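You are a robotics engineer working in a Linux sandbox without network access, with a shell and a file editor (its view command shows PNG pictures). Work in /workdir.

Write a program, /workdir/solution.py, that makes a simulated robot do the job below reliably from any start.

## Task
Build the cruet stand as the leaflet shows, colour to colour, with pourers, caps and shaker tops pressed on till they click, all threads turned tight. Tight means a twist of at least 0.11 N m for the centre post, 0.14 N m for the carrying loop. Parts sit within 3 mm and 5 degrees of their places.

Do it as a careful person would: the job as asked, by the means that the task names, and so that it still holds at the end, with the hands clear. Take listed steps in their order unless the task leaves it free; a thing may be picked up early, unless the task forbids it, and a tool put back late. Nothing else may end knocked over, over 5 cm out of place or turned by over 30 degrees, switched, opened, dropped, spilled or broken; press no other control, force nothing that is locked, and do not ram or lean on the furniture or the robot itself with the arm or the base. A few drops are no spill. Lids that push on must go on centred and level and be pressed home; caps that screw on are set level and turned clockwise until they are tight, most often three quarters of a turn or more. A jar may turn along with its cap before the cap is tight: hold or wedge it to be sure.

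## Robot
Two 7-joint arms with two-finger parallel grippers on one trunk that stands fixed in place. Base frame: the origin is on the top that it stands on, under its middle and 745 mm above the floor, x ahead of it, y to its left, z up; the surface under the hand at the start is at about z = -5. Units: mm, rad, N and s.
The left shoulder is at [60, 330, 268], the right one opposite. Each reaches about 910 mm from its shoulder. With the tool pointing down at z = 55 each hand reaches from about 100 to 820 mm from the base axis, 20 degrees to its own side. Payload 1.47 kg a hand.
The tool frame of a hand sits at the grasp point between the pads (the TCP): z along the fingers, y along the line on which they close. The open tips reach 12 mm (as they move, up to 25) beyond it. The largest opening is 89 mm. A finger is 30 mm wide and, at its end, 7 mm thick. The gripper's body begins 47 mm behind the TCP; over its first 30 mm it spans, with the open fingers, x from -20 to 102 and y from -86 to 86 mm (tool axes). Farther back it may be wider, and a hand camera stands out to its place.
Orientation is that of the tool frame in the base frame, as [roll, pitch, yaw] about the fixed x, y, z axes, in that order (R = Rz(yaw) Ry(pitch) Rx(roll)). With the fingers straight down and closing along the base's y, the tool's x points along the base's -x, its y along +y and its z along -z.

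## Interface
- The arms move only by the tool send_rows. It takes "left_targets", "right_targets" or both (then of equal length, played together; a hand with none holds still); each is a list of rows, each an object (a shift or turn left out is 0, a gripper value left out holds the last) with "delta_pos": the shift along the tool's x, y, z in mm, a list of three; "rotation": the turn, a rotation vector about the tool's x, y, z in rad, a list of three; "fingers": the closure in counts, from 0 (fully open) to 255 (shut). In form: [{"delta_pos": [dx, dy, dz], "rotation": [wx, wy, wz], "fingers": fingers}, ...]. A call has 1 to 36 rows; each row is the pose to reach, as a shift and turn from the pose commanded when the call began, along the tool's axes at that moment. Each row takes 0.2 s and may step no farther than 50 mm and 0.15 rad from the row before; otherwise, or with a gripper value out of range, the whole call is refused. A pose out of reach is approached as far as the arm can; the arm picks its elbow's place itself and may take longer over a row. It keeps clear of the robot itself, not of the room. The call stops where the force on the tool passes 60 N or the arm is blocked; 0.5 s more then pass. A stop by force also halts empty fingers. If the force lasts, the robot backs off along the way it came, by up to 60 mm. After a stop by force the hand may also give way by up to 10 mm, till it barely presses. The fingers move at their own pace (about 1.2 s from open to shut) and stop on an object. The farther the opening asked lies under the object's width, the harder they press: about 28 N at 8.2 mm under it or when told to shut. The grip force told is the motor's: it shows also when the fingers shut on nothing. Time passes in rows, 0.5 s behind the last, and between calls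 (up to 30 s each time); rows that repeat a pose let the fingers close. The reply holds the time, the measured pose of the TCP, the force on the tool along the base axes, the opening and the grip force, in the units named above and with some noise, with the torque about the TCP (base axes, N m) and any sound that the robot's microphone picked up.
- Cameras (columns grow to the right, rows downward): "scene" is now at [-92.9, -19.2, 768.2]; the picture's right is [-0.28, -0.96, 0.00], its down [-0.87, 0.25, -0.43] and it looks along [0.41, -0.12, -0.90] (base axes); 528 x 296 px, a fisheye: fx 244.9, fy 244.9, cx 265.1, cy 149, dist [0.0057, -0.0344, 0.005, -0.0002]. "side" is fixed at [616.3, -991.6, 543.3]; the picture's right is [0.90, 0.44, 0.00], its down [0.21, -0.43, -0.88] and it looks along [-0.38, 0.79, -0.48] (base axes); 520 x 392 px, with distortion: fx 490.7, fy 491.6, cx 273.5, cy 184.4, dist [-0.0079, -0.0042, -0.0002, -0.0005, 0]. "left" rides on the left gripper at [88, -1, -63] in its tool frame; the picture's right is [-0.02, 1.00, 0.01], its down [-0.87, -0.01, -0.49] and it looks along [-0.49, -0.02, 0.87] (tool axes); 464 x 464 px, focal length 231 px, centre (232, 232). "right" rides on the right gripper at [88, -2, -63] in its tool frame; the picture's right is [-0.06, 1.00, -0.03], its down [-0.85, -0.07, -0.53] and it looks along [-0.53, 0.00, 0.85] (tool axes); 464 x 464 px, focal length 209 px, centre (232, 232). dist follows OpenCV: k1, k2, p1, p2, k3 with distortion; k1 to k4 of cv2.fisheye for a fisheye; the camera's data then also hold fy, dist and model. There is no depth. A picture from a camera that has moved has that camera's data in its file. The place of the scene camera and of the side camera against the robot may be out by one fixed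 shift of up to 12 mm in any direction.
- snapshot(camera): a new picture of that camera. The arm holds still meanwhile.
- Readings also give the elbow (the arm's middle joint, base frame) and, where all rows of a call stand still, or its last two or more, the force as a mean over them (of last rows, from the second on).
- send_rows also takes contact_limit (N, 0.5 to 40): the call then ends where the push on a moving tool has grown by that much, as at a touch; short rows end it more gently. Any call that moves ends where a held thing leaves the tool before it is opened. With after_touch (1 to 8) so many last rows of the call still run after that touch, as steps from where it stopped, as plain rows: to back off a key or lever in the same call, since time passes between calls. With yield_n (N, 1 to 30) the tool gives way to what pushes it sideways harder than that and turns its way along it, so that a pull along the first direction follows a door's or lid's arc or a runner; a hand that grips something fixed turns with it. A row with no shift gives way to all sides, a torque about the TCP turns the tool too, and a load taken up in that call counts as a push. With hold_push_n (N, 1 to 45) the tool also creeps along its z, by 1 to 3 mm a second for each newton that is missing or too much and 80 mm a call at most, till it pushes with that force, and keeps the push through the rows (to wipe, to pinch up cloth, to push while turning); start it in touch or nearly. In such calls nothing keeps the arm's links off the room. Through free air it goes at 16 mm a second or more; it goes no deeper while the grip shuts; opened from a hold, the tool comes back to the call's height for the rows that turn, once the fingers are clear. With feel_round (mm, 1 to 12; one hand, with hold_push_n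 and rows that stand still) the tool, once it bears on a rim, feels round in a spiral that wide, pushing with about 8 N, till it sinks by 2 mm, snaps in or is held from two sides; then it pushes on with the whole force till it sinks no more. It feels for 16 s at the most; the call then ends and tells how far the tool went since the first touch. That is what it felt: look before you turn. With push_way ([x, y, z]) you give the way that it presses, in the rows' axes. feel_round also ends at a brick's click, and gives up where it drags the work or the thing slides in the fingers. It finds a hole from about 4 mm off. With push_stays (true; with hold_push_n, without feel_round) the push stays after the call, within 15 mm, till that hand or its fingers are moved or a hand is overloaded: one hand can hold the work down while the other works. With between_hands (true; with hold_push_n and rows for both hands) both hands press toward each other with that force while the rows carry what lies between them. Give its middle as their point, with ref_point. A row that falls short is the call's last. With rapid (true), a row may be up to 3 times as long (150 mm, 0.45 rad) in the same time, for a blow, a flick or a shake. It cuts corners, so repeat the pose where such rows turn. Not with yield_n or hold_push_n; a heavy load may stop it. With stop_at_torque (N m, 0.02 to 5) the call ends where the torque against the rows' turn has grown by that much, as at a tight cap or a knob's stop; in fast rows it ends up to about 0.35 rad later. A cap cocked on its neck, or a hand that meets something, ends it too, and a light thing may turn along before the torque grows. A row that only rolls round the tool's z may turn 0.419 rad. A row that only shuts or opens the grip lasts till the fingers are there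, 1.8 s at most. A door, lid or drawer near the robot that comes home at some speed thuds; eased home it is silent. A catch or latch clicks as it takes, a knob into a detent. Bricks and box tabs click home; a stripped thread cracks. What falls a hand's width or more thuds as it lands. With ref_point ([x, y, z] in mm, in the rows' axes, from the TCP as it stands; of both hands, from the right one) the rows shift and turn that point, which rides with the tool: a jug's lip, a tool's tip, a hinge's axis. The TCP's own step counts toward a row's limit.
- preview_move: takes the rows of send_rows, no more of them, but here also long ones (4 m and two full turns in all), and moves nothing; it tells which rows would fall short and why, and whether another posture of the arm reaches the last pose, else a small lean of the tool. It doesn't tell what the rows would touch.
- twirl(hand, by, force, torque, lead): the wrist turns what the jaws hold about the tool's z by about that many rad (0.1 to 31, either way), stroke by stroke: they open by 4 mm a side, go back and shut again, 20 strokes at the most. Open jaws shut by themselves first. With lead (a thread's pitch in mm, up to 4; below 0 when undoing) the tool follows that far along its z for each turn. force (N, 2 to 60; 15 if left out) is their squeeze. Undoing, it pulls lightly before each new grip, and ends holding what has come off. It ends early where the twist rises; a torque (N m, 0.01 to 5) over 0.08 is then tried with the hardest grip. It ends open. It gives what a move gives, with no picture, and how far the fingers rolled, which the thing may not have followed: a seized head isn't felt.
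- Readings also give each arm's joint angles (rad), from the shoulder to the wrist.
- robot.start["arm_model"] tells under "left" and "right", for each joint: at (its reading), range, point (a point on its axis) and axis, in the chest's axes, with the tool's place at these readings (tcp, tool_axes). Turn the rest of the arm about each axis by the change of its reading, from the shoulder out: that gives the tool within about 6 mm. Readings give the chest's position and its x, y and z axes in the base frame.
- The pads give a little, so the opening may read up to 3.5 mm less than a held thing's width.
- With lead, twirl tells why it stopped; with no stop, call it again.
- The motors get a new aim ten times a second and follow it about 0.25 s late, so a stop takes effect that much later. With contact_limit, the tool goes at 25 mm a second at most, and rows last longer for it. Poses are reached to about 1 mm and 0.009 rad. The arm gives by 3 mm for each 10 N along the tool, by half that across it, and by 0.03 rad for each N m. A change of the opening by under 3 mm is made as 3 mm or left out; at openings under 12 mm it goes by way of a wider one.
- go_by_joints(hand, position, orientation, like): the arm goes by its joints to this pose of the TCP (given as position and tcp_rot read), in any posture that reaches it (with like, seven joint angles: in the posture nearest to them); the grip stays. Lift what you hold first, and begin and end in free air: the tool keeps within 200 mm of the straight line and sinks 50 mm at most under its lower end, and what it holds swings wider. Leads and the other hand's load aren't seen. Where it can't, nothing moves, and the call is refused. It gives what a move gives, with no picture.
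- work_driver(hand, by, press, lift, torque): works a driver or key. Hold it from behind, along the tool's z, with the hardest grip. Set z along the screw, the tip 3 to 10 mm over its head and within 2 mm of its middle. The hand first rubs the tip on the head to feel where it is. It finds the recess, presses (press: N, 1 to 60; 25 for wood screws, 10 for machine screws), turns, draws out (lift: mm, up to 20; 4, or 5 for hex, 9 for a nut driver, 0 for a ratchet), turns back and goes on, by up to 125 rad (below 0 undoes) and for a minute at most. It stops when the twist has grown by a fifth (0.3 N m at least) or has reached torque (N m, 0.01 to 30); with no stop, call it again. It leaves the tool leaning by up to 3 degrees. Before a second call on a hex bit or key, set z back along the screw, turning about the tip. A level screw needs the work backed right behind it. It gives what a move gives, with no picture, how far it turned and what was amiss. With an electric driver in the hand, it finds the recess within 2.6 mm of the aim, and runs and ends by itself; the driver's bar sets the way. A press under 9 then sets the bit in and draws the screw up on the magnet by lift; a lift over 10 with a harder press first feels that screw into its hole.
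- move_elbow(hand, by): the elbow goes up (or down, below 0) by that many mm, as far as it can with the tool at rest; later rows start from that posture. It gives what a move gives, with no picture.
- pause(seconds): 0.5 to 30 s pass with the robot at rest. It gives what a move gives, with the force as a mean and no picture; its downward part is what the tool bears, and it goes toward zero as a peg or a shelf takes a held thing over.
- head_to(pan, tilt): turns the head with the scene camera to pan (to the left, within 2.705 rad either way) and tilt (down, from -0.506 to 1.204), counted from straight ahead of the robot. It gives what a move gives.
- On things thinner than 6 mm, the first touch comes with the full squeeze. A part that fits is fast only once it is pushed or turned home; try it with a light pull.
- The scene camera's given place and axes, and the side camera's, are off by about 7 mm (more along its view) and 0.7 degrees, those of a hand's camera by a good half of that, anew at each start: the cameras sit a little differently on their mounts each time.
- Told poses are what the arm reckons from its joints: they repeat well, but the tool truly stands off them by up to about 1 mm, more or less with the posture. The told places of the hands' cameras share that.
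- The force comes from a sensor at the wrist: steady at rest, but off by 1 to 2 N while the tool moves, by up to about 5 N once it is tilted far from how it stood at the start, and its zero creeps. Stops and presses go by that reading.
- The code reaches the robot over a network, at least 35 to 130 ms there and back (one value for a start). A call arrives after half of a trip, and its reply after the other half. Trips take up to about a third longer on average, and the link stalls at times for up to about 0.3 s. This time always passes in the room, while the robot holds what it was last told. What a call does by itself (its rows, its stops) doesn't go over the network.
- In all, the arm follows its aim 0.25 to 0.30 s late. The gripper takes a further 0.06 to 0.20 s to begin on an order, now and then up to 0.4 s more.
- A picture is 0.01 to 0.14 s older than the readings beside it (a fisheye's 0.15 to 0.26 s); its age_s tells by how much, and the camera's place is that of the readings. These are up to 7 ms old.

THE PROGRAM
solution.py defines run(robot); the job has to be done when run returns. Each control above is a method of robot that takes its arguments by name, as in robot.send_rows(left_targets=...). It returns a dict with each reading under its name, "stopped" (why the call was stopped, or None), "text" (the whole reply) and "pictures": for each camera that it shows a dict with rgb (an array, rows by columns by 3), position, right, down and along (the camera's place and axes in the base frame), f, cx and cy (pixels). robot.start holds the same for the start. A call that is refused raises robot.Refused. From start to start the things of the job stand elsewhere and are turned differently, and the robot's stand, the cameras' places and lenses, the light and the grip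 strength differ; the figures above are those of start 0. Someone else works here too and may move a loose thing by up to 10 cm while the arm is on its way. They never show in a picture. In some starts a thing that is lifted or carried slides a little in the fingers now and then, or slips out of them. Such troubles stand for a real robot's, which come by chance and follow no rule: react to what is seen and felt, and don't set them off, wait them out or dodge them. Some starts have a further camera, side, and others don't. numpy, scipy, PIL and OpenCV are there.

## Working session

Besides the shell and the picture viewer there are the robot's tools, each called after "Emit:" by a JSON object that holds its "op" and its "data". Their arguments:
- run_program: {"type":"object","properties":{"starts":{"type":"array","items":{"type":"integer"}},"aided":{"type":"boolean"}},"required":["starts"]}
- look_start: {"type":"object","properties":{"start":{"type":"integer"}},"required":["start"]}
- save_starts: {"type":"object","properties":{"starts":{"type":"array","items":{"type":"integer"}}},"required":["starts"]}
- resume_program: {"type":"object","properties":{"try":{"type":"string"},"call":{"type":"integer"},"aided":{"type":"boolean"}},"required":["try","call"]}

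Start 0 reads:
t: 0.0
left_position: [500.2, 397.7, 273.3]
left_tcp_rot: [-3.141, -0.002, 3.142]
left_contact_force: [0.0, 0.0, 0.0]
left_wrist_torque: [0.0, 0.0, 0.0]
left_width: 88.7
left_grip_force: 0.0
left_joint angles: [-1.047, -0.162, 0.84, 2.025, 0.127, 1.229, 2.883]
left_elbow: [88.2, 299.1, 562.8]
right_position: [375.8, -110.7, 342.6]
right_tcp_rot: [3.142, 0.0, 3.14]
right_contact_force: [0.0, 0.0, 0.0]
right_wrist_torque: [0.0, 0.0, 0.0]
right_width: 88.7
right_grip_force: 0.0
right_joint angles: [0.934, -0.332, -0.271, 2.033, -0.087, 1.429, -2.45]
right_elbow: [42.9, -375.8, 562.2]
chest position: [0.0, 0.1, 268.1]
chest axes: [[1.0, -0.0004, 0.0], [0.0004, 1.0, 0.0], [0.0, 0.0, 1.0]]
head pan, tilt: [-0.279, 1.127]
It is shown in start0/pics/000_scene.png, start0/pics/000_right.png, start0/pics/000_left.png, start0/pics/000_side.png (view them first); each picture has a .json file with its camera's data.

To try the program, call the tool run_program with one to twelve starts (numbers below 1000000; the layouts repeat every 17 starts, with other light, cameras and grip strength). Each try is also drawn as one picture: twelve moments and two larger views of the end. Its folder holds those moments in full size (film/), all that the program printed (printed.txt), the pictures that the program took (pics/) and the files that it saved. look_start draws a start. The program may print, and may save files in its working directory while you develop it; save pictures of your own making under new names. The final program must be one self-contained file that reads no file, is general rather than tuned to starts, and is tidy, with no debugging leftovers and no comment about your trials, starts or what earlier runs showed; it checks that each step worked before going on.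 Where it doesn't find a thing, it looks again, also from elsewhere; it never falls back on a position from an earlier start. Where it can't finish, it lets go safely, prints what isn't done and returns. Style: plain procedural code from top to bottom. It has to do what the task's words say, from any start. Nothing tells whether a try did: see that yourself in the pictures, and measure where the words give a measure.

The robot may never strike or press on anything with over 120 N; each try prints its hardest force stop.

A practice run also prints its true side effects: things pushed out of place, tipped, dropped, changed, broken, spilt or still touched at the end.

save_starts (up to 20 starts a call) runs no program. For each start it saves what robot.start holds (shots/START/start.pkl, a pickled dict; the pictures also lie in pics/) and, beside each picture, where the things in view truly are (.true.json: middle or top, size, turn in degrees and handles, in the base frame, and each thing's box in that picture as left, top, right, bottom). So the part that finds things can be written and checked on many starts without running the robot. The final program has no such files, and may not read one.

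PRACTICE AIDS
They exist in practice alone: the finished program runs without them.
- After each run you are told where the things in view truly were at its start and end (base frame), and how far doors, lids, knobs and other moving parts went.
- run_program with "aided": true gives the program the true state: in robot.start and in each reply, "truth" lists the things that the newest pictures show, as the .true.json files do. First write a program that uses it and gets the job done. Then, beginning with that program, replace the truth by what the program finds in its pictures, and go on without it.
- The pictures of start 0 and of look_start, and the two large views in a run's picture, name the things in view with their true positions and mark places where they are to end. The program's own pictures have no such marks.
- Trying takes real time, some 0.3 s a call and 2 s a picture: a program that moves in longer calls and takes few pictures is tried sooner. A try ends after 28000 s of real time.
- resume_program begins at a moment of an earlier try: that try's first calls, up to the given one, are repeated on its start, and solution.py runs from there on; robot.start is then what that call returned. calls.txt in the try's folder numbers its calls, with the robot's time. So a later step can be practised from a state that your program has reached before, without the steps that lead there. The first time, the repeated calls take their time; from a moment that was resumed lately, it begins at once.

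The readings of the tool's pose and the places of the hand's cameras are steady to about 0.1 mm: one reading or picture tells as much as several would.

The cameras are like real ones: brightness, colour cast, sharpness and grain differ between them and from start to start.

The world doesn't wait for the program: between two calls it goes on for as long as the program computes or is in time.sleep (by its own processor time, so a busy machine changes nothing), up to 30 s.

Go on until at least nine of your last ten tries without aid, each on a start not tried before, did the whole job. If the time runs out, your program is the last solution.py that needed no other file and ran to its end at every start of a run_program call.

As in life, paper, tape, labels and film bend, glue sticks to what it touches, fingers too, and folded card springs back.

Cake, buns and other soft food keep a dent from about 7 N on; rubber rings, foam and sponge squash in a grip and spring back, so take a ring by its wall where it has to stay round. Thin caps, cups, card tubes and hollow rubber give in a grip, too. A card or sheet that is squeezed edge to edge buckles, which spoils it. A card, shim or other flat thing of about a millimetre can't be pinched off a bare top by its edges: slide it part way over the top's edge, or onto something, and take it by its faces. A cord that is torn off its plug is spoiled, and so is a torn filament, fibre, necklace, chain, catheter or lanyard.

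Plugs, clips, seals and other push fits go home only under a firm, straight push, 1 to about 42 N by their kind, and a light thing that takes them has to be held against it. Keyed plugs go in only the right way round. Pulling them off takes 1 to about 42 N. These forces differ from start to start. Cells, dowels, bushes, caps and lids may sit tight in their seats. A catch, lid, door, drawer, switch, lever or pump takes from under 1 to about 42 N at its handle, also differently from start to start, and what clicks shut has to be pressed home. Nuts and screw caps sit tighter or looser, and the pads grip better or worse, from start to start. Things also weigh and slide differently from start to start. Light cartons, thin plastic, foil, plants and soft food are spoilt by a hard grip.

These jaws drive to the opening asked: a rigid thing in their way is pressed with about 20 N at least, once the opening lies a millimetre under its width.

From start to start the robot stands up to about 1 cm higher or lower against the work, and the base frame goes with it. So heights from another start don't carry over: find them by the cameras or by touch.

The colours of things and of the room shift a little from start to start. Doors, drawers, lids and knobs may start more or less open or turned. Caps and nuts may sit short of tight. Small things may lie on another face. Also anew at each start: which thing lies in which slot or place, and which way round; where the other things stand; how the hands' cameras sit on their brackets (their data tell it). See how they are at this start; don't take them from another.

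```bash
cd /workdir; ls -laR . | head -50; cat start0/pics/*.json | head -150; nproc; free -g; python3 -c "import cv2, numpy, scipy; print(cv2.__version__, numpy.__version__, scipy.__version__)"
```

```text
.:
total 16
drwxr-xr-x  4 agent agent 4096 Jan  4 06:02 .
drwxr-xr-x 22 root  root  4096 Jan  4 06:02 ..
drwxr-xr-x  2 agent agent 4096 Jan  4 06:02 pics
drwxr-xr-x  3 agent agent 4096 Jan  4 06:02 start0

./pics:
total 8
drwxr-xr-x 2 agent agent 4096 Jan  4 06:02 .
drwxr-xr-x 4 agent agent 4096 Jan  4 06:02 ..

./start0:
total 12
drwxr-xr-x 3 agent agent 4096 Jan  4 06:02 .
drwxr-xr-x 4 agent agent 4096 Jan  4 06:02 ..
drwxr-xr-x 2 agent agent 4096 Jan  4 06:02 pics

./start0/pics:
total 1092
drwxr-xr-x 2 agent agent   4096 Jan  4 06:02 .
drwxr-xr-x 3 agent agent   4096 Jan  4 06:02 ..
-rw-r--r-- 1 agent agent    197 Jan  1  1970 000_left.json
-rw-r--r-- 1 agent agent 248557 Jan  1  1970 000_left.png
-rw-r--r-- 1 agent agent    195 Jan  1  1970 000_right.json
-rw-r--r-- 1 agent agent 298688 Jan  1  1970 000_right.png
-rw-r--r-- 1 agent agent    270 Jan  1  1970 000_scene.json
-rw-r--r-- 1 agent agent 256771 Jan  1  1970 000_scene.png
-rw-r--r-- 1 agent agent    275 Jan  1  1970 000_side.json
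-rw-r--r-- 1 agent agent 284682 Jan  1  1970 000_side.png
{"position": [413.1, 397.2, 337.3], "right": [0.0174, 0.9998, -0.0144], "down": [0.8736, -0.0082, 0.4866], "along": [0.4864, -0.0211, -0.8735], "f": 230.6, "cx": 232.0, "cy": 232.0, "age_s": 0.022}{"position": [288.1, -111.2, 405.3], "right": [0.062, 0.9975, 0.0331], "down": [0.8464, -0.0701, 0.528], "along": [0.5291, -0.0048, -0.8486], "f": 209.1, "cx": 232.0, "cy": 232.0, "age_s": 0.032}{"position": [-92.9, -19.2, 768.2], "right": [-0.2765, -0.961, 0.0], "down": [-0.8681, 0.2498, -0.429], "along": [0.4123, -0.1186, -0.9033], "f": 244.9, "cx": 265.1, "cy": 149.0, "fy": 244.9, "dist": [0.0057, -0.0344, 0.005, -0.0002], "model": "fisheye", "age_s": 0.209}{"position": [616.3, -991.6, 543.3], "right": [0.8998, 0.4363, 0.0], "down": [0.2079, -0.4288, -0.8792], "along": [-0.3836, 0.7911, -0.4765], "f": 490.7, "cx": 273.5, "cy": 184.4, "fy": 491.6, "dist": [-0.0079, -0.0042, -0.0002, -0.0005, 0], "model": "radial", "age_s": 0.02}2
               total        used        free      shared  buff/cache   available
Mem:               3           0           3           0           0           3
Swap:              0           0           0
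4.12.0 2.3.5 1.16.1
```

View /workdir/start0/pics/000_scene.png

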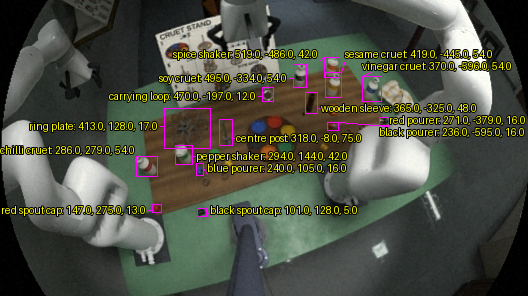

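View /workdir/start0/pics/000_right.png

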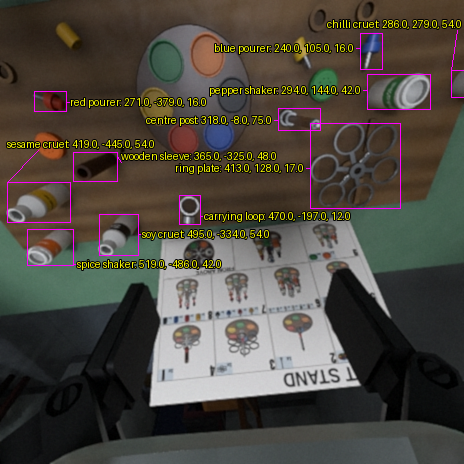

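View /workdir/start0/pics/000_left.png

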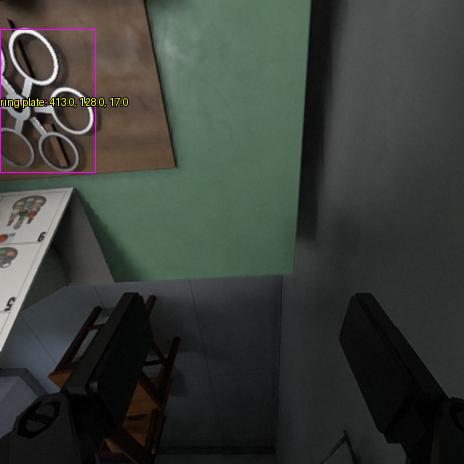

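View /workdir/start0/pics/000_side.png

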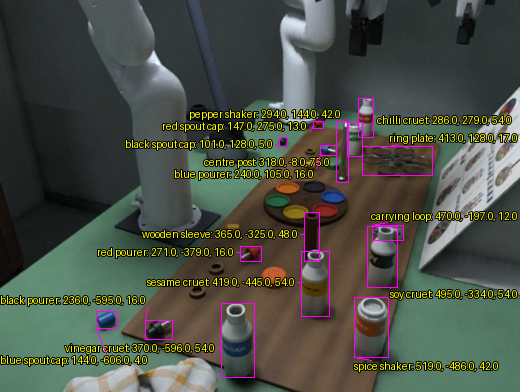

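Emit:
{"op": "save_starts", "data": {"starts": [0,1,2,3,4,5,6,7,8,9,10,11,12,13,14,15,16]}}

```text
shots/0: start.pkl, pics/000_scene.true.json, pics/000_right.true.json, pics/000_left.true.json, pics/000_side.true.json
shots/1: start.pkl, pics/000_scene.true.json, pics/000_right.true.json, pics/000_left.true.json, pics/000_side.true.json
shots/2: start.pkl, pics/000_scene.true.json, pics/000_right.true.json, pics/000_left.true.json, pics/000_side.true.json
start 3: the simulator could not run this start; take another
shots/4: start.pkl, pics/000_scene.true.json, pics/000_right.true.json, pics/000_left.true.json, pics/000_side.true.json
shots/5: start.pkl, pics/000_scene.true.json, pics/000_right.true.json, pics/000_left.true.json, pics/000_side.true.json
shots/6: start.pkl, pics/000_scene.true.json, pics/000_right.true.json, pics/000_left.true.json, pics/000_side.true.json
shots/7: start.pkl, pics/000_scene.true.json, pics/000_right.true.json, pics/000_left.true.json, pics/000_side.true.json
shots/8: start.pkl, pics/000_scene.true.json, pics/000_right.true.json, pics/000_left.true.json, pics/000_side.true.json
shots/9: start.pkl, pics/000_scene.true.json, pics/000_right.true.json, pics/000_left.true.json, pics/000_side.true.json
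shots/10: start.pkl, pics/000_scene.true.json, pics/000_right.true.json, pics/000_left.true.json, pics/000_side.true.json
shots/11: start.pkl, pics/000_scene.true.json, pics/000_right.true.json, pics/000_left.true.json, pics/000_side.true.json
shots/12: start.pkl, pics/000_scene.true.json, pics/000_right.true.json, pics/000_left.true.json, pics/000_side.true.json
shots/13: start.pkl, pics/000_scene.true.json, pics/000_right.true.json, pics/000_left.true.json, pics/000_side.true.json
shots/14: start.pkl, pics/000_scene.true.json, pics/000_right.true.json, pics/000_left.true.json, pics/000_side.true.json
shots/15: start.pkl, pics/000_scene.true.json, pics/000_right.true.json, pics/000_left.true.json, pics/000_side.true.json
shots/16: start.pkl, pics/000_scene.true.json, pics/000_right.true.json, pics/000_left.true.json, pics/000_side.true.json
```

```bash
cd /workdir; ls -R shots/0; cat shots/0/pics/000_scene.true.json; echo; python3 -c "
import pickle
s=pickle.load(open('shots/0/start.pkl','rb'))
for k,v in s.items():
    if k=='pictures':
        for c,p in v.items(): print(c,{a:(b if a!='rgb' else b.shape) for a,b in p.items()})
    else: print(k,':',v)
"
```

```text
shots/0:
pics
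start.pkl

shots/0/pics:
000_left.json
000_left.png
000_left.true.json
000_right.json
000_right.png
000_right.true.json
000_scene.json
000_scene.png
000_scene.true.json
000_side.json
000_side.png
000_side.true.json
{"time_s": 0.0, "things": [{"name": "ring plate", "centre": [413.0, 128.0, 17.0], "size": [171.0, 153.0, 12.0], "yaw": -36.0, "tilt": 0, "foot_top_z": [11.0, 23.0], "box": [164, 108, 210, 148]}, {"name": "wooden sleeve", "centre": [365.0, -325.0, 48.0], "size": [24.0, 23.0, 89.0], "yaw": 89.0, "tilt": 0, "foot_top_z": [3.0, 93.0], "box": [305, 92, 317, 113]}, {"name": "soy cruet", "centre": [495.0, -334.0, 54.0], "size": [40.0, 40.0, 102.0], "yaw": -63.0, "tilt": 0, "foot_top_z": [3.0, 105.0], "box": [293, 64, 306, 87]}, {"name": "vinegar cruet", "centre": [370.0, -596.0, 54.0], "size": [40.0, 40.0, 102.0], "yaw": -5.0, "tilt": 0, "foot_top_z": [3.0, 105.0], "box": [362, 76, 381, 101]}, {"name": "chilli cruet", "centre": [286.0, 279.0, 54.0], "size": [40.0, 40.0, 102.0], "yaw": -12.0, "tilt": 0, "foot_top_z": [3.0, 105.0], "box": [136, 156, 157, 176]}, {"name": "sesame cruet", "centre": [419.0, -445.0, 54.0], "size": [40.0, 40.0, 102.0], "yaw": -16.0, "tilt": 0, "foot_top_z": [3.0, 105.0], "box": [325, 72, 341, 97]}, {"name": "pepper shaker", "centre": [294.0, 144.0, 42.0], "size": [40.0, 40.0, 78.0], "yaw": 29.0, "tilt": 0, "foot_top_z": [3.0, 81.0], "box": [175, 145, 192, 164]}, {"name": "spice shaker", "centre": [519.0, -486.0, 42.0], "size": [40.0, 40.0, 78.0], "yaw": 120.0, "tilt": 0, "foot_top_z": [3.0, 81.0], "box": [324, 57, 339, 77]}, {"name": "centre post", "centre": [318.0, -8.0, 75.0], "size": [28.0, 27.0, 143.0], "yaw": -154.0, "tilt": 0, "foot_top_z": [3.0, 146.0], "box": [219, 119, 232, 145]}, {"name": "carrying loop", "centre": [470.0, -197.0,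 12.0], "size": [45.0, 26.0, 57.0], "yaw": -103.0, "tilt": 104, "foot_top_z": [-7.0, 31.0], "box": [262, 87, 273, 101]}, {"name": "black pourer", "centre": [236.0, -595.0, 16.0], "size": [25.0, 25.0, 39.0], "yaw": -125.0, "tilt": 90, "foot_top_z": [3.0, 28.0], "box": [379, 117, 389, 125]}, {"name": "black spout cap", "centre": [101.0, 128.0, 5.0], "size": [19.0, 19.0, 23.0], "yaw": -81.0, "tilt": 90, "foot_top_z": [-5.0, 14.0], "box": [197, 208, 206, 216]}, {"name": "blue pourer", "centre": [240.0, 105.0, 16.0], "size": [25.0, 25.0, 39.0], "yaw": 180.0, "tilt": 90, "foot_top_z": [3.0, 28.0], "box": [196, 163, 203, 175]}, {"name": "blue spout cap", "centre": [144.0, -606.0, 4.0], "size": [19.0, 19.0, 23.0], "yaw": 154.0, "tilt": 88, "foot_top_z": [-8.0, 17.0]}, {"name": "red pourer", "centre": [271.0, -379.0, 16.0], "size": [25.0, 25.0, 39.0], "yaw": 69.0, "tilt": 90, "foot_top_z": [3.0, 28.0], "box": [327, 122, 338, 130]}, {"name": "red spout cap", "centre": [147.0, 275.0, 13.0], "size": [19.0, 19.0, 23.0], "yaw": 70.0, "tilt": 90, "foot_top_z": [3.0, 22.0], "box": [152, 204, 161, 212]}]}
stopped : None
text : t: 0.0
left_position: [500.2, 397.7, 273.3]
left_tcp_rot: [-3.141, -0.002, 3.142]
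left_contact_force: [0.0, 0.0, 0.0]
left_wrist_torque: [0.0, 0.0, 0.0]
left_width: 88.7
left_grip_force: 0.0
left_joint angles: [-1.047, -0.162, 0.84, 2.025, 0.127, 1.229, 2.883]
left_elbow: [88.2, 299.1, 562.8]
right_position: [375.8, -110.7, 342.6]
right_tcp_rot: [3.142, 0.0, 3.14]
right_contact_force: [0.0, 0.0, 0.0]
right_wrist_torque: [0.0, 0.0, 0.0]
right_width: 88.7
right_grip_force: 0.0
right_joint angles: [0.934, -0.332, -0.271, 2.033, -0.087, 1.429, -2.45]
right_elbow: [42.9, -375.8, 562.2]
chest position: [0.0, 0.1, 268.1]
chest axes: [[1.0, -0.0004, 0.0], [0.0004, 1.0, 0.0], [0.0, 0.0, 1.0]]
head pan, tilt: [-0.279, 1.127]
t : 0.0
left_position : [500.2, 397.7, 273.3]
left_tcp_rot : [-3.141, -0.002, 3.142]
left_contact_force : [0.0, 0.0, 0.0]
left_wrist_torque : [0.0, 0.0, 0.0]
left_width : 88.7
left_grip_force : 0.0
left_joint angles : [-1.047, -0.162, 0.84, 2.025, 0.127, 1.229, 2.883]
left_elbow : [88.2, 299.1, 562.8]
right_position : [375.8, -110.7, 342.6]
right_tcp_rot : [3.142, 0.0, 3.14]
right_contact_force : [0.0, 0.0, 0.0]
right_wrist_torque : [0.0, 0.0, 0.0]
right_width : 88.7
right_grip_force : 0.0
right_joint angles : [0.934, -0.332, -0.271, 2.033, -0.087, 1.429, -2.45]
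right_elbow : [42.9, -375.8, 562.2]
chest position : [0.0, 0.1, 268.1]
chest axes : [[1.0, -0.0004, 0.0], [0.0004, 1.0, 0.0], [0.0, 0.0, 1.0]]
head pan, tilt : [-0.279, 1.127]
scene {'position': array([-92.9, -19.2, 768.2]), 'right': array([-0.2765, -0.961 ,  0.    ]), 'down': array([-0.8681,  0.2498, -0.429 ]), 'along': array([ 0.4123, -0.1186, -0.9033]), 'f': 244.9, 'cx': 265.1, 'cy': 149.0, 'fy': 244.9, 'dist': array([ 0.0057, -0.0344,  0.005 , -0.0002]), 'model': 'fisheye', 'age_s': 0.209, 'rgb': (296, 528, 3)}
right {'position': array([ 288.1, -111.2,  405.3]), 'right': array([0.062 , 0.9975, 0.0331]), 'down': array([ 0.8464, -0.0701,  0.528 ]), 'along': array([ 0.5291, -0.0048, -0.8486]), 'f': 209.1, 'cx': 232.0, 'cy': 232.0, 'age_s': 0.032, 'rgb': (464, 464, 3)}
left {'position': array([413.1, 397.2, 337.3]), 'right': array([ 0.0174,  0.9998, -0.0144]), 'down': array([ 0.8736, -0.0082,  0.4866]), 'along': array([ 0.4864, -0.0211, -0.8735]), 'f': 230.6, 'cx': 232.0, 'cy': 232.0, 'age_s': 0.022, 'rgb': (464, 464, 3)}
side {'position': array([ 616.3, -991.6,  543.3]), 'right': array([0.8998, 0.4363, 0.    ]), 'down': array([ 0.2079, -0.4288, -0.8792]), 'along': array([-0.3836,  0.7911, -0.4765]), 'f': 490.7, 'cx': 273.5, 'cy': 184.4, 'fy': 491.6, 'dist': array([-0.0079, -0.0042, -0.0002, -0.0005,  0.    ]), 'model': 'radial', 'age_s': 0.02, 'rgb': (392, 520, 3)}
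arm_model : {'left': {'at': [-1.0472, -0.16266, 0.83968, 2.02476, 0.12793, 1.22941, 2.88398], 'range': [[-3.05433, 3.05433], [-2.02458, 2.05949], [-3.05433, 3.05433], [-0.05236, 3.15905], [-3.05433, 3.05433], [-1.65806, 3.10669], [-3.05433, 3.05433]], 'point': [[60.0, 330.0, 0.0], [60.0, 330.0, 0.0], [36.3, 288.9, 289.2], [87.4, 299.3, 294.8], [426.9, 378.4, 252.3], [426.9, 378.4, 252.3], [500.3, 397.8, 155.2]], 'axis': [[0.0, 0.0, -1.0], [-0.866, 0.5, 0.0], [0.081, 0.1402, -0.9868], [-0.211, 0.97, 0.1205], [-0.911, -0.2398, 0.3356], [-0.2544, 0.9671, 0.0004], [0.0009, -0.0002, 1.0]], 'slides': [False, False, False, False, False, False, False], 'tcp': [500.2, 397.8, 5.4], 'tool_axes': [[-1.0, 0.0004, 0.0009], [0.0004, 1.0, 0.0002], [-0.0009, 0.0002, -1.0]]}, 'right': {'at': [0.9341, -0.33091, -0.27, 2.03313, -0.08762, 1.42873, -2.45009], 'range': [[-3.05433, 3.05433], [-2.02458, 2.05949], [-3.05433, 3.05433], [-0.05236, 3.15905], [-3.05433, 3.05433], [-1.65806, 3.10669], [-3.05433, 3.05433]], 'point': [[60.0, -330.0, 0.0], [60.0, -330.0, 0.0], [3.4, -406.5, 277.1], [43.1, -376.4, 293.6], [317.3, -158.7, 321.5], [317.3, -158.7, 321.5], [375.9, -110.3, 224.5]], 'axis': [[0.0, 0.0, 1.0], [-0.804, 0.5946, 0.0], [-0.1932, -0.2612, 0.9458], [-0.6249, 0.7759, 0.0867], [0.7632, 0.6304, -0.1416], [-0.6369, 0.771, 0.0001], [0.0, 0.0001, -1.0]], 'slides': [False, False, False, False, False, False, False], 'tcp': [375.9, -110.3, 74.7], 'tool_axes': [[-1.0, 0.0012, 0.0], [0.0011, 1.0, 0.0001], [0.0, 0.0001, -1.0]]}}
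```

```bash
cd /workdir; python3 -c "
import json,glob
for s in [0,1,2,4,5,6,7,8,9,10,11,12,13,14,15,16]:
    T={}
    for f in glob.glob(f'shots/{s}/pics/*.true.json'):
        for t in json.load(open(f))['things']: T[t['name']]=t
    print('---',s)
    for n in sorted(T):
        t=T[n]; print(' ',n,t['centre'],t['size'],t['yaw'],t['tilt'],t['foot_top_z'],{k:v for k,v in t.items() if k not in ('name','centre','size','yaw','tilt','foot_top_z','box')})
" | head -150
python3 -c "
import pickle,cv2,numpy as np
s=pickle.load(open('shots/0/start.pkl','rb'))
for c,p in s['pictures'].items():
    cv2.imwrite(f'/tmp/{c}.png',cv2.resize(p['rgb'][:,:,::-1],None,fx=3,fy=3,interpolation=cv2.INTER_CUBIC))
"
```

```text
--- 0
  black pourer [236.0, -595.0, 16.0] [25.0, 25.0, 39.0] -125.0 90 [3.0, 28.0] {}
  black spout cap [101.0, 128.0, 5.0] [19.0, 19.0, 23.0] -81.0 90 [-5.0, 14.0] {}
  blue pourer [240.0, 105.0, 16.0] [25.0, 25.0, 39.0] 180.0 90 [3.0, 28.0] {}
  blue spout cap [144.0, -606.0, 4.0] [19.0, 19.0, 23.0] 154.0 88 [-8.0, 17.0] {}
  carrying loop [470.0, -197.0, 12.0] [45.0, 26.0, 57.0] -103.0 104 [-7.0, 31.0] {}
  centre post [318.0, -8.0, 75.0] [28.0, 27.0, 143.0] -154.0 0 [3.0, 146.0] {}
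  chilli cruet [286.0, 279.0, 54.0] [40.0, 40.0, 102.0] -12.0 0 [3.0, 105.0] {}
  pepper shaker [294.0, 144.0, 42.0] [40.0, 40.0, 78.0] 29.0 0 [3.0, 81.0] {}
  red pourer [271.0, -379.0, 16.0] [25.0, 25.0, 39.0] 69.0 90 [3.0, 28.0] {}
  red spout cap [147.0, 275.0, 13.0] [19.0, 19.0, 23.0] 70.0 90 [3.0, 22.0] {}
  ring plate [413.0, 128.0, 17.0] [171.0, 153.0, 12.0] -36.0 0 [11.0, 23.0] {}
  sesame cruet [419.0, -445.0, 54.0] [40.0, 40.0, 102.0] -16.0 0 [3.0, 105.0] {}
  soy cruet [495.0, -334.0, 54.0] [40.0, 40.0, 102.0] -63.0 0 [3.0, 105.0] {}
  spice shaker [519.0, -486.0, 42.0] [40.0, 40.0, 78.0] 120.0 0 [3.0, 81.0] {}
  vinegar cruet [370.0, -596.0, 54.0] [40.0, 40.0, 102.0] -5.0 0 [3.0, 105.0] {}
  wooden sleeve [365.0, -325.0, 48.0] [24.0, 23.0, 89.0] 89.0 0 [3.0, 93.0] {}
--- 1
  black pourer [235.0, -190.0, 20.0] [25.0, 25.0, 39.0] -16.0 90 [8.0, 33.0] {}
  black spout cap [116.0, 550.0, 9.0] [19.0, 19.0, 23.0] -159.0 90 [0.0, 19.0] {}
  blue pourer [140.0, 171.0, 12.0] [25.0, 25.0, 39.0] -82.0 90 [0.0, 25.0] {}
  blue spout cap [222.0, -126.0, 17.0] [19.0, 19.0, 23.0] -83.0 90 [8.0, 27.0] {}
  carrying loop [457.0, 122.0, 17.0] [45.0, 26.0, 57.0] -136.0 104 [-2.0, 36.0] {}
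  centre post [368.0, 298.0, 79.0] [28.0, 27.0, 143.0] 37.0 0 [8.0, 151.0] {}
  chilli cruet [308.0, 580.0, 59.0] [40.0, 40.0, 102.0] 102.0 0 [8.0, 110.0] {}
  pepper shaker [387.0, 589.0, 47.0] [40.0, 40.0, 78.0] 92.0 0 [8.0, 86.0] {}
  red pourer [97.0, -152.0, 12.0] [25.0, 25.0, 39.0] 121.0 90 [0.0, 25.0] {}
  red spout cap [122.0, 482.0, 9.0] [19.0, 19.0, 23.0] 169.0 90 [-3.0, 21.0] {}
  ring plate [411.0, 450.0, 22.0] [171.0, 153.0, 12.0] 7.0 0 [16.0, 28.0] {}
  sesame cruet [472.0, -102.0, 59.0] [40.0, 40.0, 102.0] -170.0 0 [8.0, 110.0] {}
  soy cruet [453.0, 12.0, 59.0] [40.0, 40.0, 102.0] -119.0 0 [8.0, 110.0] {}
  spice shaker [549.0, -194.0, 47.0] [40.0, 40.0, 78.0] -142.0 0 [8.0, 86.0] {}
  vinegar cruet [400.0, -219.0, 59.0] [40.0, 40.0, 102.0] -67.0 0 [8.0, 110.0] {}
  wooden sleeve [466.0, 231.0, 53.0] [24.0, 23.0, 89.0] 23.0 0 [8.0, 97.0] {}
--- 2
  black pourer [198.0, -150.0, 16.0] [25.0, 25.0, 39.0] -8.0 90 [4.0, 29.0] {}
  black spout cap [239.0, -14.0, 13.0] [19.0, 19.0, 23.0] 30.0 90 [4.0, 23.0] {}
  blue pourer [200.0, 372.0, 8.0] [25.0, 25.0, 39.0] 134.0 90 [-4.0, 21.0] {}
  blue spout cap [127.0, -99.0, 5.0] [19.0, 19.0, 23.0] 162.0 90 [-4.0, 15.0] {}
  carrying loop [518.0, 102.0, 13.0] [45.0, 26.0, 57.0] -20.0 104 [-7.0, 32.0] {}
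  centre post [440.0, 283.0, 75.0] [28.0, 27.0, 143.0] -24.0 0 [4.0, 147.0] {}
  chilli cruet [347.0, -254.0, 55.0] [40.0, 40.0, 102.0] 11.0 0 [4.0, 106.0] {}
  pepper shaker [552.0, 497.0, 43.0] [40.0, 40.0, 78.0] 133.0 0 [4.0, 82.0] {}
  red pourer [259.0, -197.0, 17.0] [25.0, 25.0, 39.0] -22.0 87 [3.0, 30.0] {}
  red spout cap [155.0, 450.0, 5.0] [19.0, 19.0, 23.0] 163.0 90 [-4.0, 15.0] {}
  ring plate [539.0, 369.0, 18.0] [171.0, 153.0, 12.0] -57.0 0 [12.0, 24.0] {}
  sesame cruet [412.0, 512.0, 55.0] [40.0, 40.0, 102.0] -6.0 0 [4.0, 106.0] {}
  soy cruet [477.0, -72.0, 55.0] [40.0, 40.0, 102.0] -93.0 0 [4.0, 106.0] {}
  spice shaker [508.0, -267.0, 43.0] [40.0, 40.0, 78.0] -30.0 0 [4.0, 82.0] {}
  vinegar cruet [391.0, -158.0, 55.0] [40.0, 40.0, 102.0] 145.0 0 [4.0, 106.0] {}
  wooden sleeve [524.0, 188.0, 48.0] [24.0, 23.0, 89.0] -24.0 0 [4.0, 93.0] {}
--- 4
  black pourer [133.0, -470.0, 7.0] [25.0, 25.0, 39.0] 131.0 90 [-5.0, 20.0] {}
  black spout cap [95.0, 111.0, 4.0] [19.0, 19.0, 23.0] -32.0 90 [-5.0, 14.0] {}
  blue pourer [146.0, -46.0, 7.0] [25.0, 25.0, 39.0] 101.0 90 [-5.0, 20.0] {}
  blue spout cap [195.0, -578.0, 12.0] [19.0, 19.0, 23.0] 101.0 90 [3.0, 22.0] {}
  carrying loop [493.0, -126.0, 12.0] [45.0, 26.0, 57.0] 34.0 104 [-8.0, 31.0] {}
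  centre post [379.0, -24.0, 74.0] [28.0, 27.0, 143.0] -117.0 0 [3.0, 146.0] {}
  chilli cruet [319.0, 117.0, 54.0] [40.0, 40.0, 102.0] 40.0 0 [3.0, 105.0] {}
  pepper shaker [520.0, -324.0, 42.0] [40.0, 40.0, 78.0] 175.0 0 [3.0, 81.0] {}
  red pourer [205.0, -526.0, 15.0] [25.0, 25.0, 39.0] 61.0 90 [3.0, 28.0] {}
  red spout cap [88.0, 225.0, 4.0] [19.0, 19.0, 23.0] -96.0 90 [-5.0, 14.0] {}
  ring plate [505.0, 198.0, 13.0] [171.0, 153.0, 12.0] -100.0 3 [1.0, 26.0] {}
  sesame cruet [521.0, -606.0, 54.0] [40.0, 40.0, 102.0] -12.0 0 [3.0, 105.0] {}
  soy cruet [519.0, -426.0, 54.0] [40.0, 40.0, 102.0] 120.0 0 [3.0, 105.0] {}
  spice shaker [445.0, -602.0, 42.0] [40.0, 40.0, 78.0] -179.0 0 [3.0, 81.0] {}
  vinegar cruet [370.0, 258.0, 54.0] [40.0, 40.0, 102.0] -82.0 0 [3.0, 105.0] {}
  wooden sleeve [512.0, -247.0, 47.0] [24.0, 23.0, 89.0] 76.0 0 [3.0, 92.0] {}
--- 5
  black pourer [313.0, 334.0, 11.0] [25.0, 25.0, 39.0] 64.0 90 [-2.0, 23.0] {}
  black spout cap [202.0, -172.0, 8.0] [19.0, 19.0, 23.0] -144.0 90 [-2.0, 17.0] {}
  blue pourer [203.0, -231.0, 11.0] [25.0, 25.0, 39.0] 162.0 90 [-2.0, 23.0] {}
  blue spout cap [284.0, 495.0, 8.0] [19.0, 19.0, 23.0] -144.0 90 [-2.0, 17.0] {}
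  carrying loop [504.0, 235.0, 7.0] [45.0, 26.0, 57.0] -106.0 104 [-12.0, 27.0] {}
  centre post [397.0, 324.0, 70.0] [28.0, 27.0, 143.0] -78.0 0 [-2.0, 141.0] {}
  chilli cruet [356.0, -241.0, 49.0] [40.0, 40.0, 102.0] -68.0 0 [-2.0, 100.0] {}
  pepper shaker [354.0, 541.0, 37.0] [40.0, 40.0, 78.0] -158.0 0 [-2.0, 76.0] {}
  red pourer [57.0, -109.0, 3.0] [25.0, 25.0, 39.0] -145.0 90 [-10.0, 15.0] {}
  red spout cap [135.0, 468.0, 0.0] [19.0, 19.0, 23.0] 77.0 90 [-10.0, 9.0] {}
  ring plate [521.0, 523.0, 8.0] [171.0, 153.0, 12.0] 145.0 3 [-4.0, 20.0] {}
  sesame cruet [457.0, -287.0, 49.0] [40.0, 40.0, 102.0] 74.0 0 [-2.0, 100.0] {}
  soy cruet [463.0, -35.0, 49.0] [40.0, 40.0, 102.0] -61.0 0 [-2.0, 100.0] {}
  spice shaker [540.0, -237.0, 37.0] [40.0, 40.0, 78.0] -15.0 0 [-2.0, 76.0] {}
  vinegar cruet [397.0, 595.0, 49.0] [40.0, 40.0, 102.0] -64.0 0 [-2.0, 100.0] {}
  wooden sleeve [524.0, 183.0, 43.0] [24.0, 23.0, 89.0] -19.0 0 [-2.0, 88.0] {}
--- 6
  black pourer [279.0, -516.0, 15.0] [25.0, 25.0, 39.0] -127.0 90 [2.0, 27.0] {}
  blue pourer [279.0, 41.0, 15.0] [25.0, 25.0, 39.0] 142.0 90 [2.0, 27.0] {}
  blue spout cap [147.0, -412.0, 4.0] [19.0, 19.0, 23.0] -70.0 90 [-6.0, 13.0] {}
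  carrying loop [518.0, -130.0, 11.0] [45.0, 26.0, 57.0] -14.0 104 [-8.0, 30.0] {}
  centre post [378.0, -20.0, 74.0] [28.0, 27.0, 143.0] -65.0 0 [2.0, 145.0] {}
  chilli cruet [498.0, -384.0, 53.0] [40.0, 40.0, 102.0] -54.0 0 [2.0, 104.0] {}
  pepper shaker [345.0, 305.0, 41.0] [40.0, 40.0, 78.0] 2.0 0 [2.0, 80.0] {}
  red pourer [258.0, 98.0, 15.0] [25.0, 25.0, 39.0] -65.0 86 [1.0, 29.0] {}
  red spout cap [267.0, 233.0, 12.0] [19.0, 19.0, 23.0] -36.0 90 [2.0, 21.0] {}
  ring plate [462.0, 124.0, 16.0] [171.0, 153.0, 12.0] 65.0 0 [10.0, 22.0] {}
  sesame cruet [423.0, -312.0, 53.0] [40.0, 40.0, 102.0] 159.0 0 [2.0, 104.0] {}
  soy cruet [479.0, -551.0, 53.0] [40.0, 40.0, 102.0] -125.0 0 [2.0, 104.0] {}
  spice shaker [418.0, 245.0, 41.0] [40.0, 40.0, 78.0] -36.0 0 [2.0, 80.0] {}
  vinegar cruet [328.0, -394.0, 53.0] [40.0, 40.0, 102.0] -117.0 0 [2.0, 104.0] {}
  wooden sleeve [460.0, -274.0, 47.0] [24.0, 23.0, 89.0] -74.0 0 [2.0, 91.0] {}
  yellow pourer [266.0, -442.0, 15.0] [25.0, 25.0, 39.0] 78.0 90 [2.0, 27.0] {}
--- 7
  black pourer [189.0, -326.0, 14.0] [25.0, 25.0, 39.0] -131.0 90 [2.0, 27.0] {}
  black spout cap [253.0, 406.0, 11.0] [19.0, 19.0, 23.0] -98.0 90 [2.0, 21.0] {}
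  blue pourer [87.0, 223.0, 6.0] [25.0, 25.0, 39.0] 74.0 90 [-6.0, 19.0] {}
  blue spout cap [101.0, -215.0, 3.0] [19.0, 19.0, 23.0] -90.0 90 [-6.0, 13.0] {}
  carrying loop [460.0, 118.0, 11.0] [45.0, 26.0, 57.0] -79.0 104 [-9.0, 30.0] {}
  centre post [353.0, 189.0, 73.0] [28.0, 27.0, 143.0] -173.0 0 [2.0, 145.0] {}
  chilli cruet [500.0, -262.0, 53.0] [40.0, 40.0, 102.0] -66.0 0 [2.0, 104.0] {}
  pepper shaker [349.0, -357.0, 41.0] [40.0, 40.0, 78.0] 137.0 0 [2.0, 80.0] {}
  red pourer [210.0, -392.0, 14.0] [25.0, 25.0, 39.0] -150.0 90 [2.0, 27.0] {}
  red spout cap [211.0, 386.0, 11.0] [19.0, 19.0, 23.0] 112.0 90 [2.0, 21.0] {}
  ring plate [459.0, 323.0, 16.0] [171.0, 153.0, 12.0] 24.0 0 [10.0, 22.0] {}
  sesame cruet [332.0, 348.0, 53.0] [40.0, 40.0, 102.0] -50.0 0 [2.0, 104.0] {}
  soy cruet [421.0, -167.0, 53.0] [40.0, 40.0, 102.0] 15.0 0 [2.0, 104.0] {}
  spice shaker [388.0, -232.0, 41.0] [40.0, 40.0, 78.0] 63.0 0 [2.0, 80.0] {}
  vinegar cruet [442.0, 460.0, 53.0] [40.0, 40.0, 102.0] 101.0 0 [2.0, 104.0] {}
  wooden sleeve [354.0, -163.0, 46.0] [24.0, 23.0, 89.0] 74.0 0 [2.0, 91.0] {}
--- 8
  black pourer [159.0, -18.0, 20.0] [25.0, 25.0, 39.0] 43.0 90 [8.0, 33.0] {}
  black spout cap [121.0, 206.0, 17.0] [19.0, 19.0, 23.0] -18.0 90 [8.0, 27.0] {}
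  blue pourer [248.0, -610.0, 20.0] [25.0, 25.0, 39.0] 95.0 90 [8.0, 33.0] {}
  blue spout cap [182.0, -414.0, 17.0] [19.0, 19.0, 23.0] 162.0 90 [8.0, 27.0] {}
  carrying loop [304.0, -382.0, 17.0] [45.0, 26.0, 57.0] 139.0 104 [-2.0, 36.0] {}
  centre post [315.0, -62.0, 79.0] [28.0, 27.0, 143.0] -119.0 0 [8.0, 151.0] {}
  chilli cruet [281.0, 105.0, 59.0] [40.0, 40.0, 102.0] 94.0 0 [8.0, 110.0] {}
  pepper shaker [332.0, 222.0, 47.0] [40.0, 40.0, 78.0] 150.0 0 [8.0, 86.0] {}
  red pourer [233.0, -550.0, 20.0] [25.0, 25.0, 39.0] -39.0 90 [8.0, 33.0] {}
  red spout cap [77.0, 72.0, 9.0] [19.0, 19.0, 23.0] 13.0 90 [0.0, 19.0] {}
  ring plate [448.0, 137.0, 21.0] [171.0, 153.0, 12.0] -117.0 5 [5.0, 37.0] {}
  sesame cruet [419.0, -623.0, 59.0] [40.0, 40.0, 102.0] -41.0 0 [8.0, 110.0] {}
  soy cruet [363.0, -499.0, 59.0] [40.0, 40.0, 102.0] -80.0 0 [8.0, 110.0] {}
  spice shaker [399.0, -367.0, 47.0] [40.0, 40.0, 78.0] -73.0 0 [8.0, 86.0] {}
  vinegar cruet [332.0, -568.0, 59.0] [40.0, 40.0, 102.0] 10.0 0 [8.0, 110.0] {}
  wooden sleeve [443.0, -79.0, 53.0] [24.0, 23.0, 89.0] -69.0 0 [8.0, 97.0] {}
--- 9
  black pourer [121.0, -567.0, 17.0] [25.0, 25.0, 39.0] -92.0 90 [5.0, 30.0] {}
  black spout cap [253.0, 264.0, 14.0] [19.0, 19.0, 23.0] -176.0 90 [5.0, 24.0] {}
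  blue pourer [124.0, -94.0, 9.0] [25.0, 25.0, 39.0] 117.0 90 [-3.0, 22.0] {}
  blue spout cap [144.0, -448.0, 14.0] [19.0, 19.0, 23.0] -34.0 90 [5.0, 24.0] {}
  carrying loop [395.0, -307.0, 14.0] [45.0, 26.0, 57.0] -166.0 104 [-5.0, 33.0] {}
  centre post [365.0, -7.0, 76.0] [28.0, 27.0, 143.0] 9.0 0 [5.0, 148.0] {}
  chilli cruet [297.0, -336.0, 56.0] [40.0, 40.0, 102.0] -118.0 0 [5.0, 107.0] {}
  pepper shaker [248.0, -545.0, 44.0] [40.0, 40.0, 78.0] 88.0 0 [5.0, 83.0] {}
  red pourer [156.0, -401.0, 17.0] [25.0, 25.0, 39.0] 142.0 90 [5.0, 30.0] {}
  red spout cap [187.0, 283.0, 14.0] [19.0, 19.0, 23.0] 69.0 90 [5.0, 24.0] {}
  ring plate [425.0, 105.0, 19.0] [171.0, 153.0, 12.0] -53.0 0 [13.0, 25.0] {}
  sesame cruet [351.0, 223.0, 56.0] [40.0, 40.0, 102.0] -142.0 0 [5.0, 107.0] {}
  soy cruet [414.0, -572.0, 56.0] [40.0, 40.0, 102.0] -60.0 0 [5.0, 107.0] {}Exception ignored on flushing sys.stdout:
BrokenPipeError: [Errno 32] Broken pipe
```

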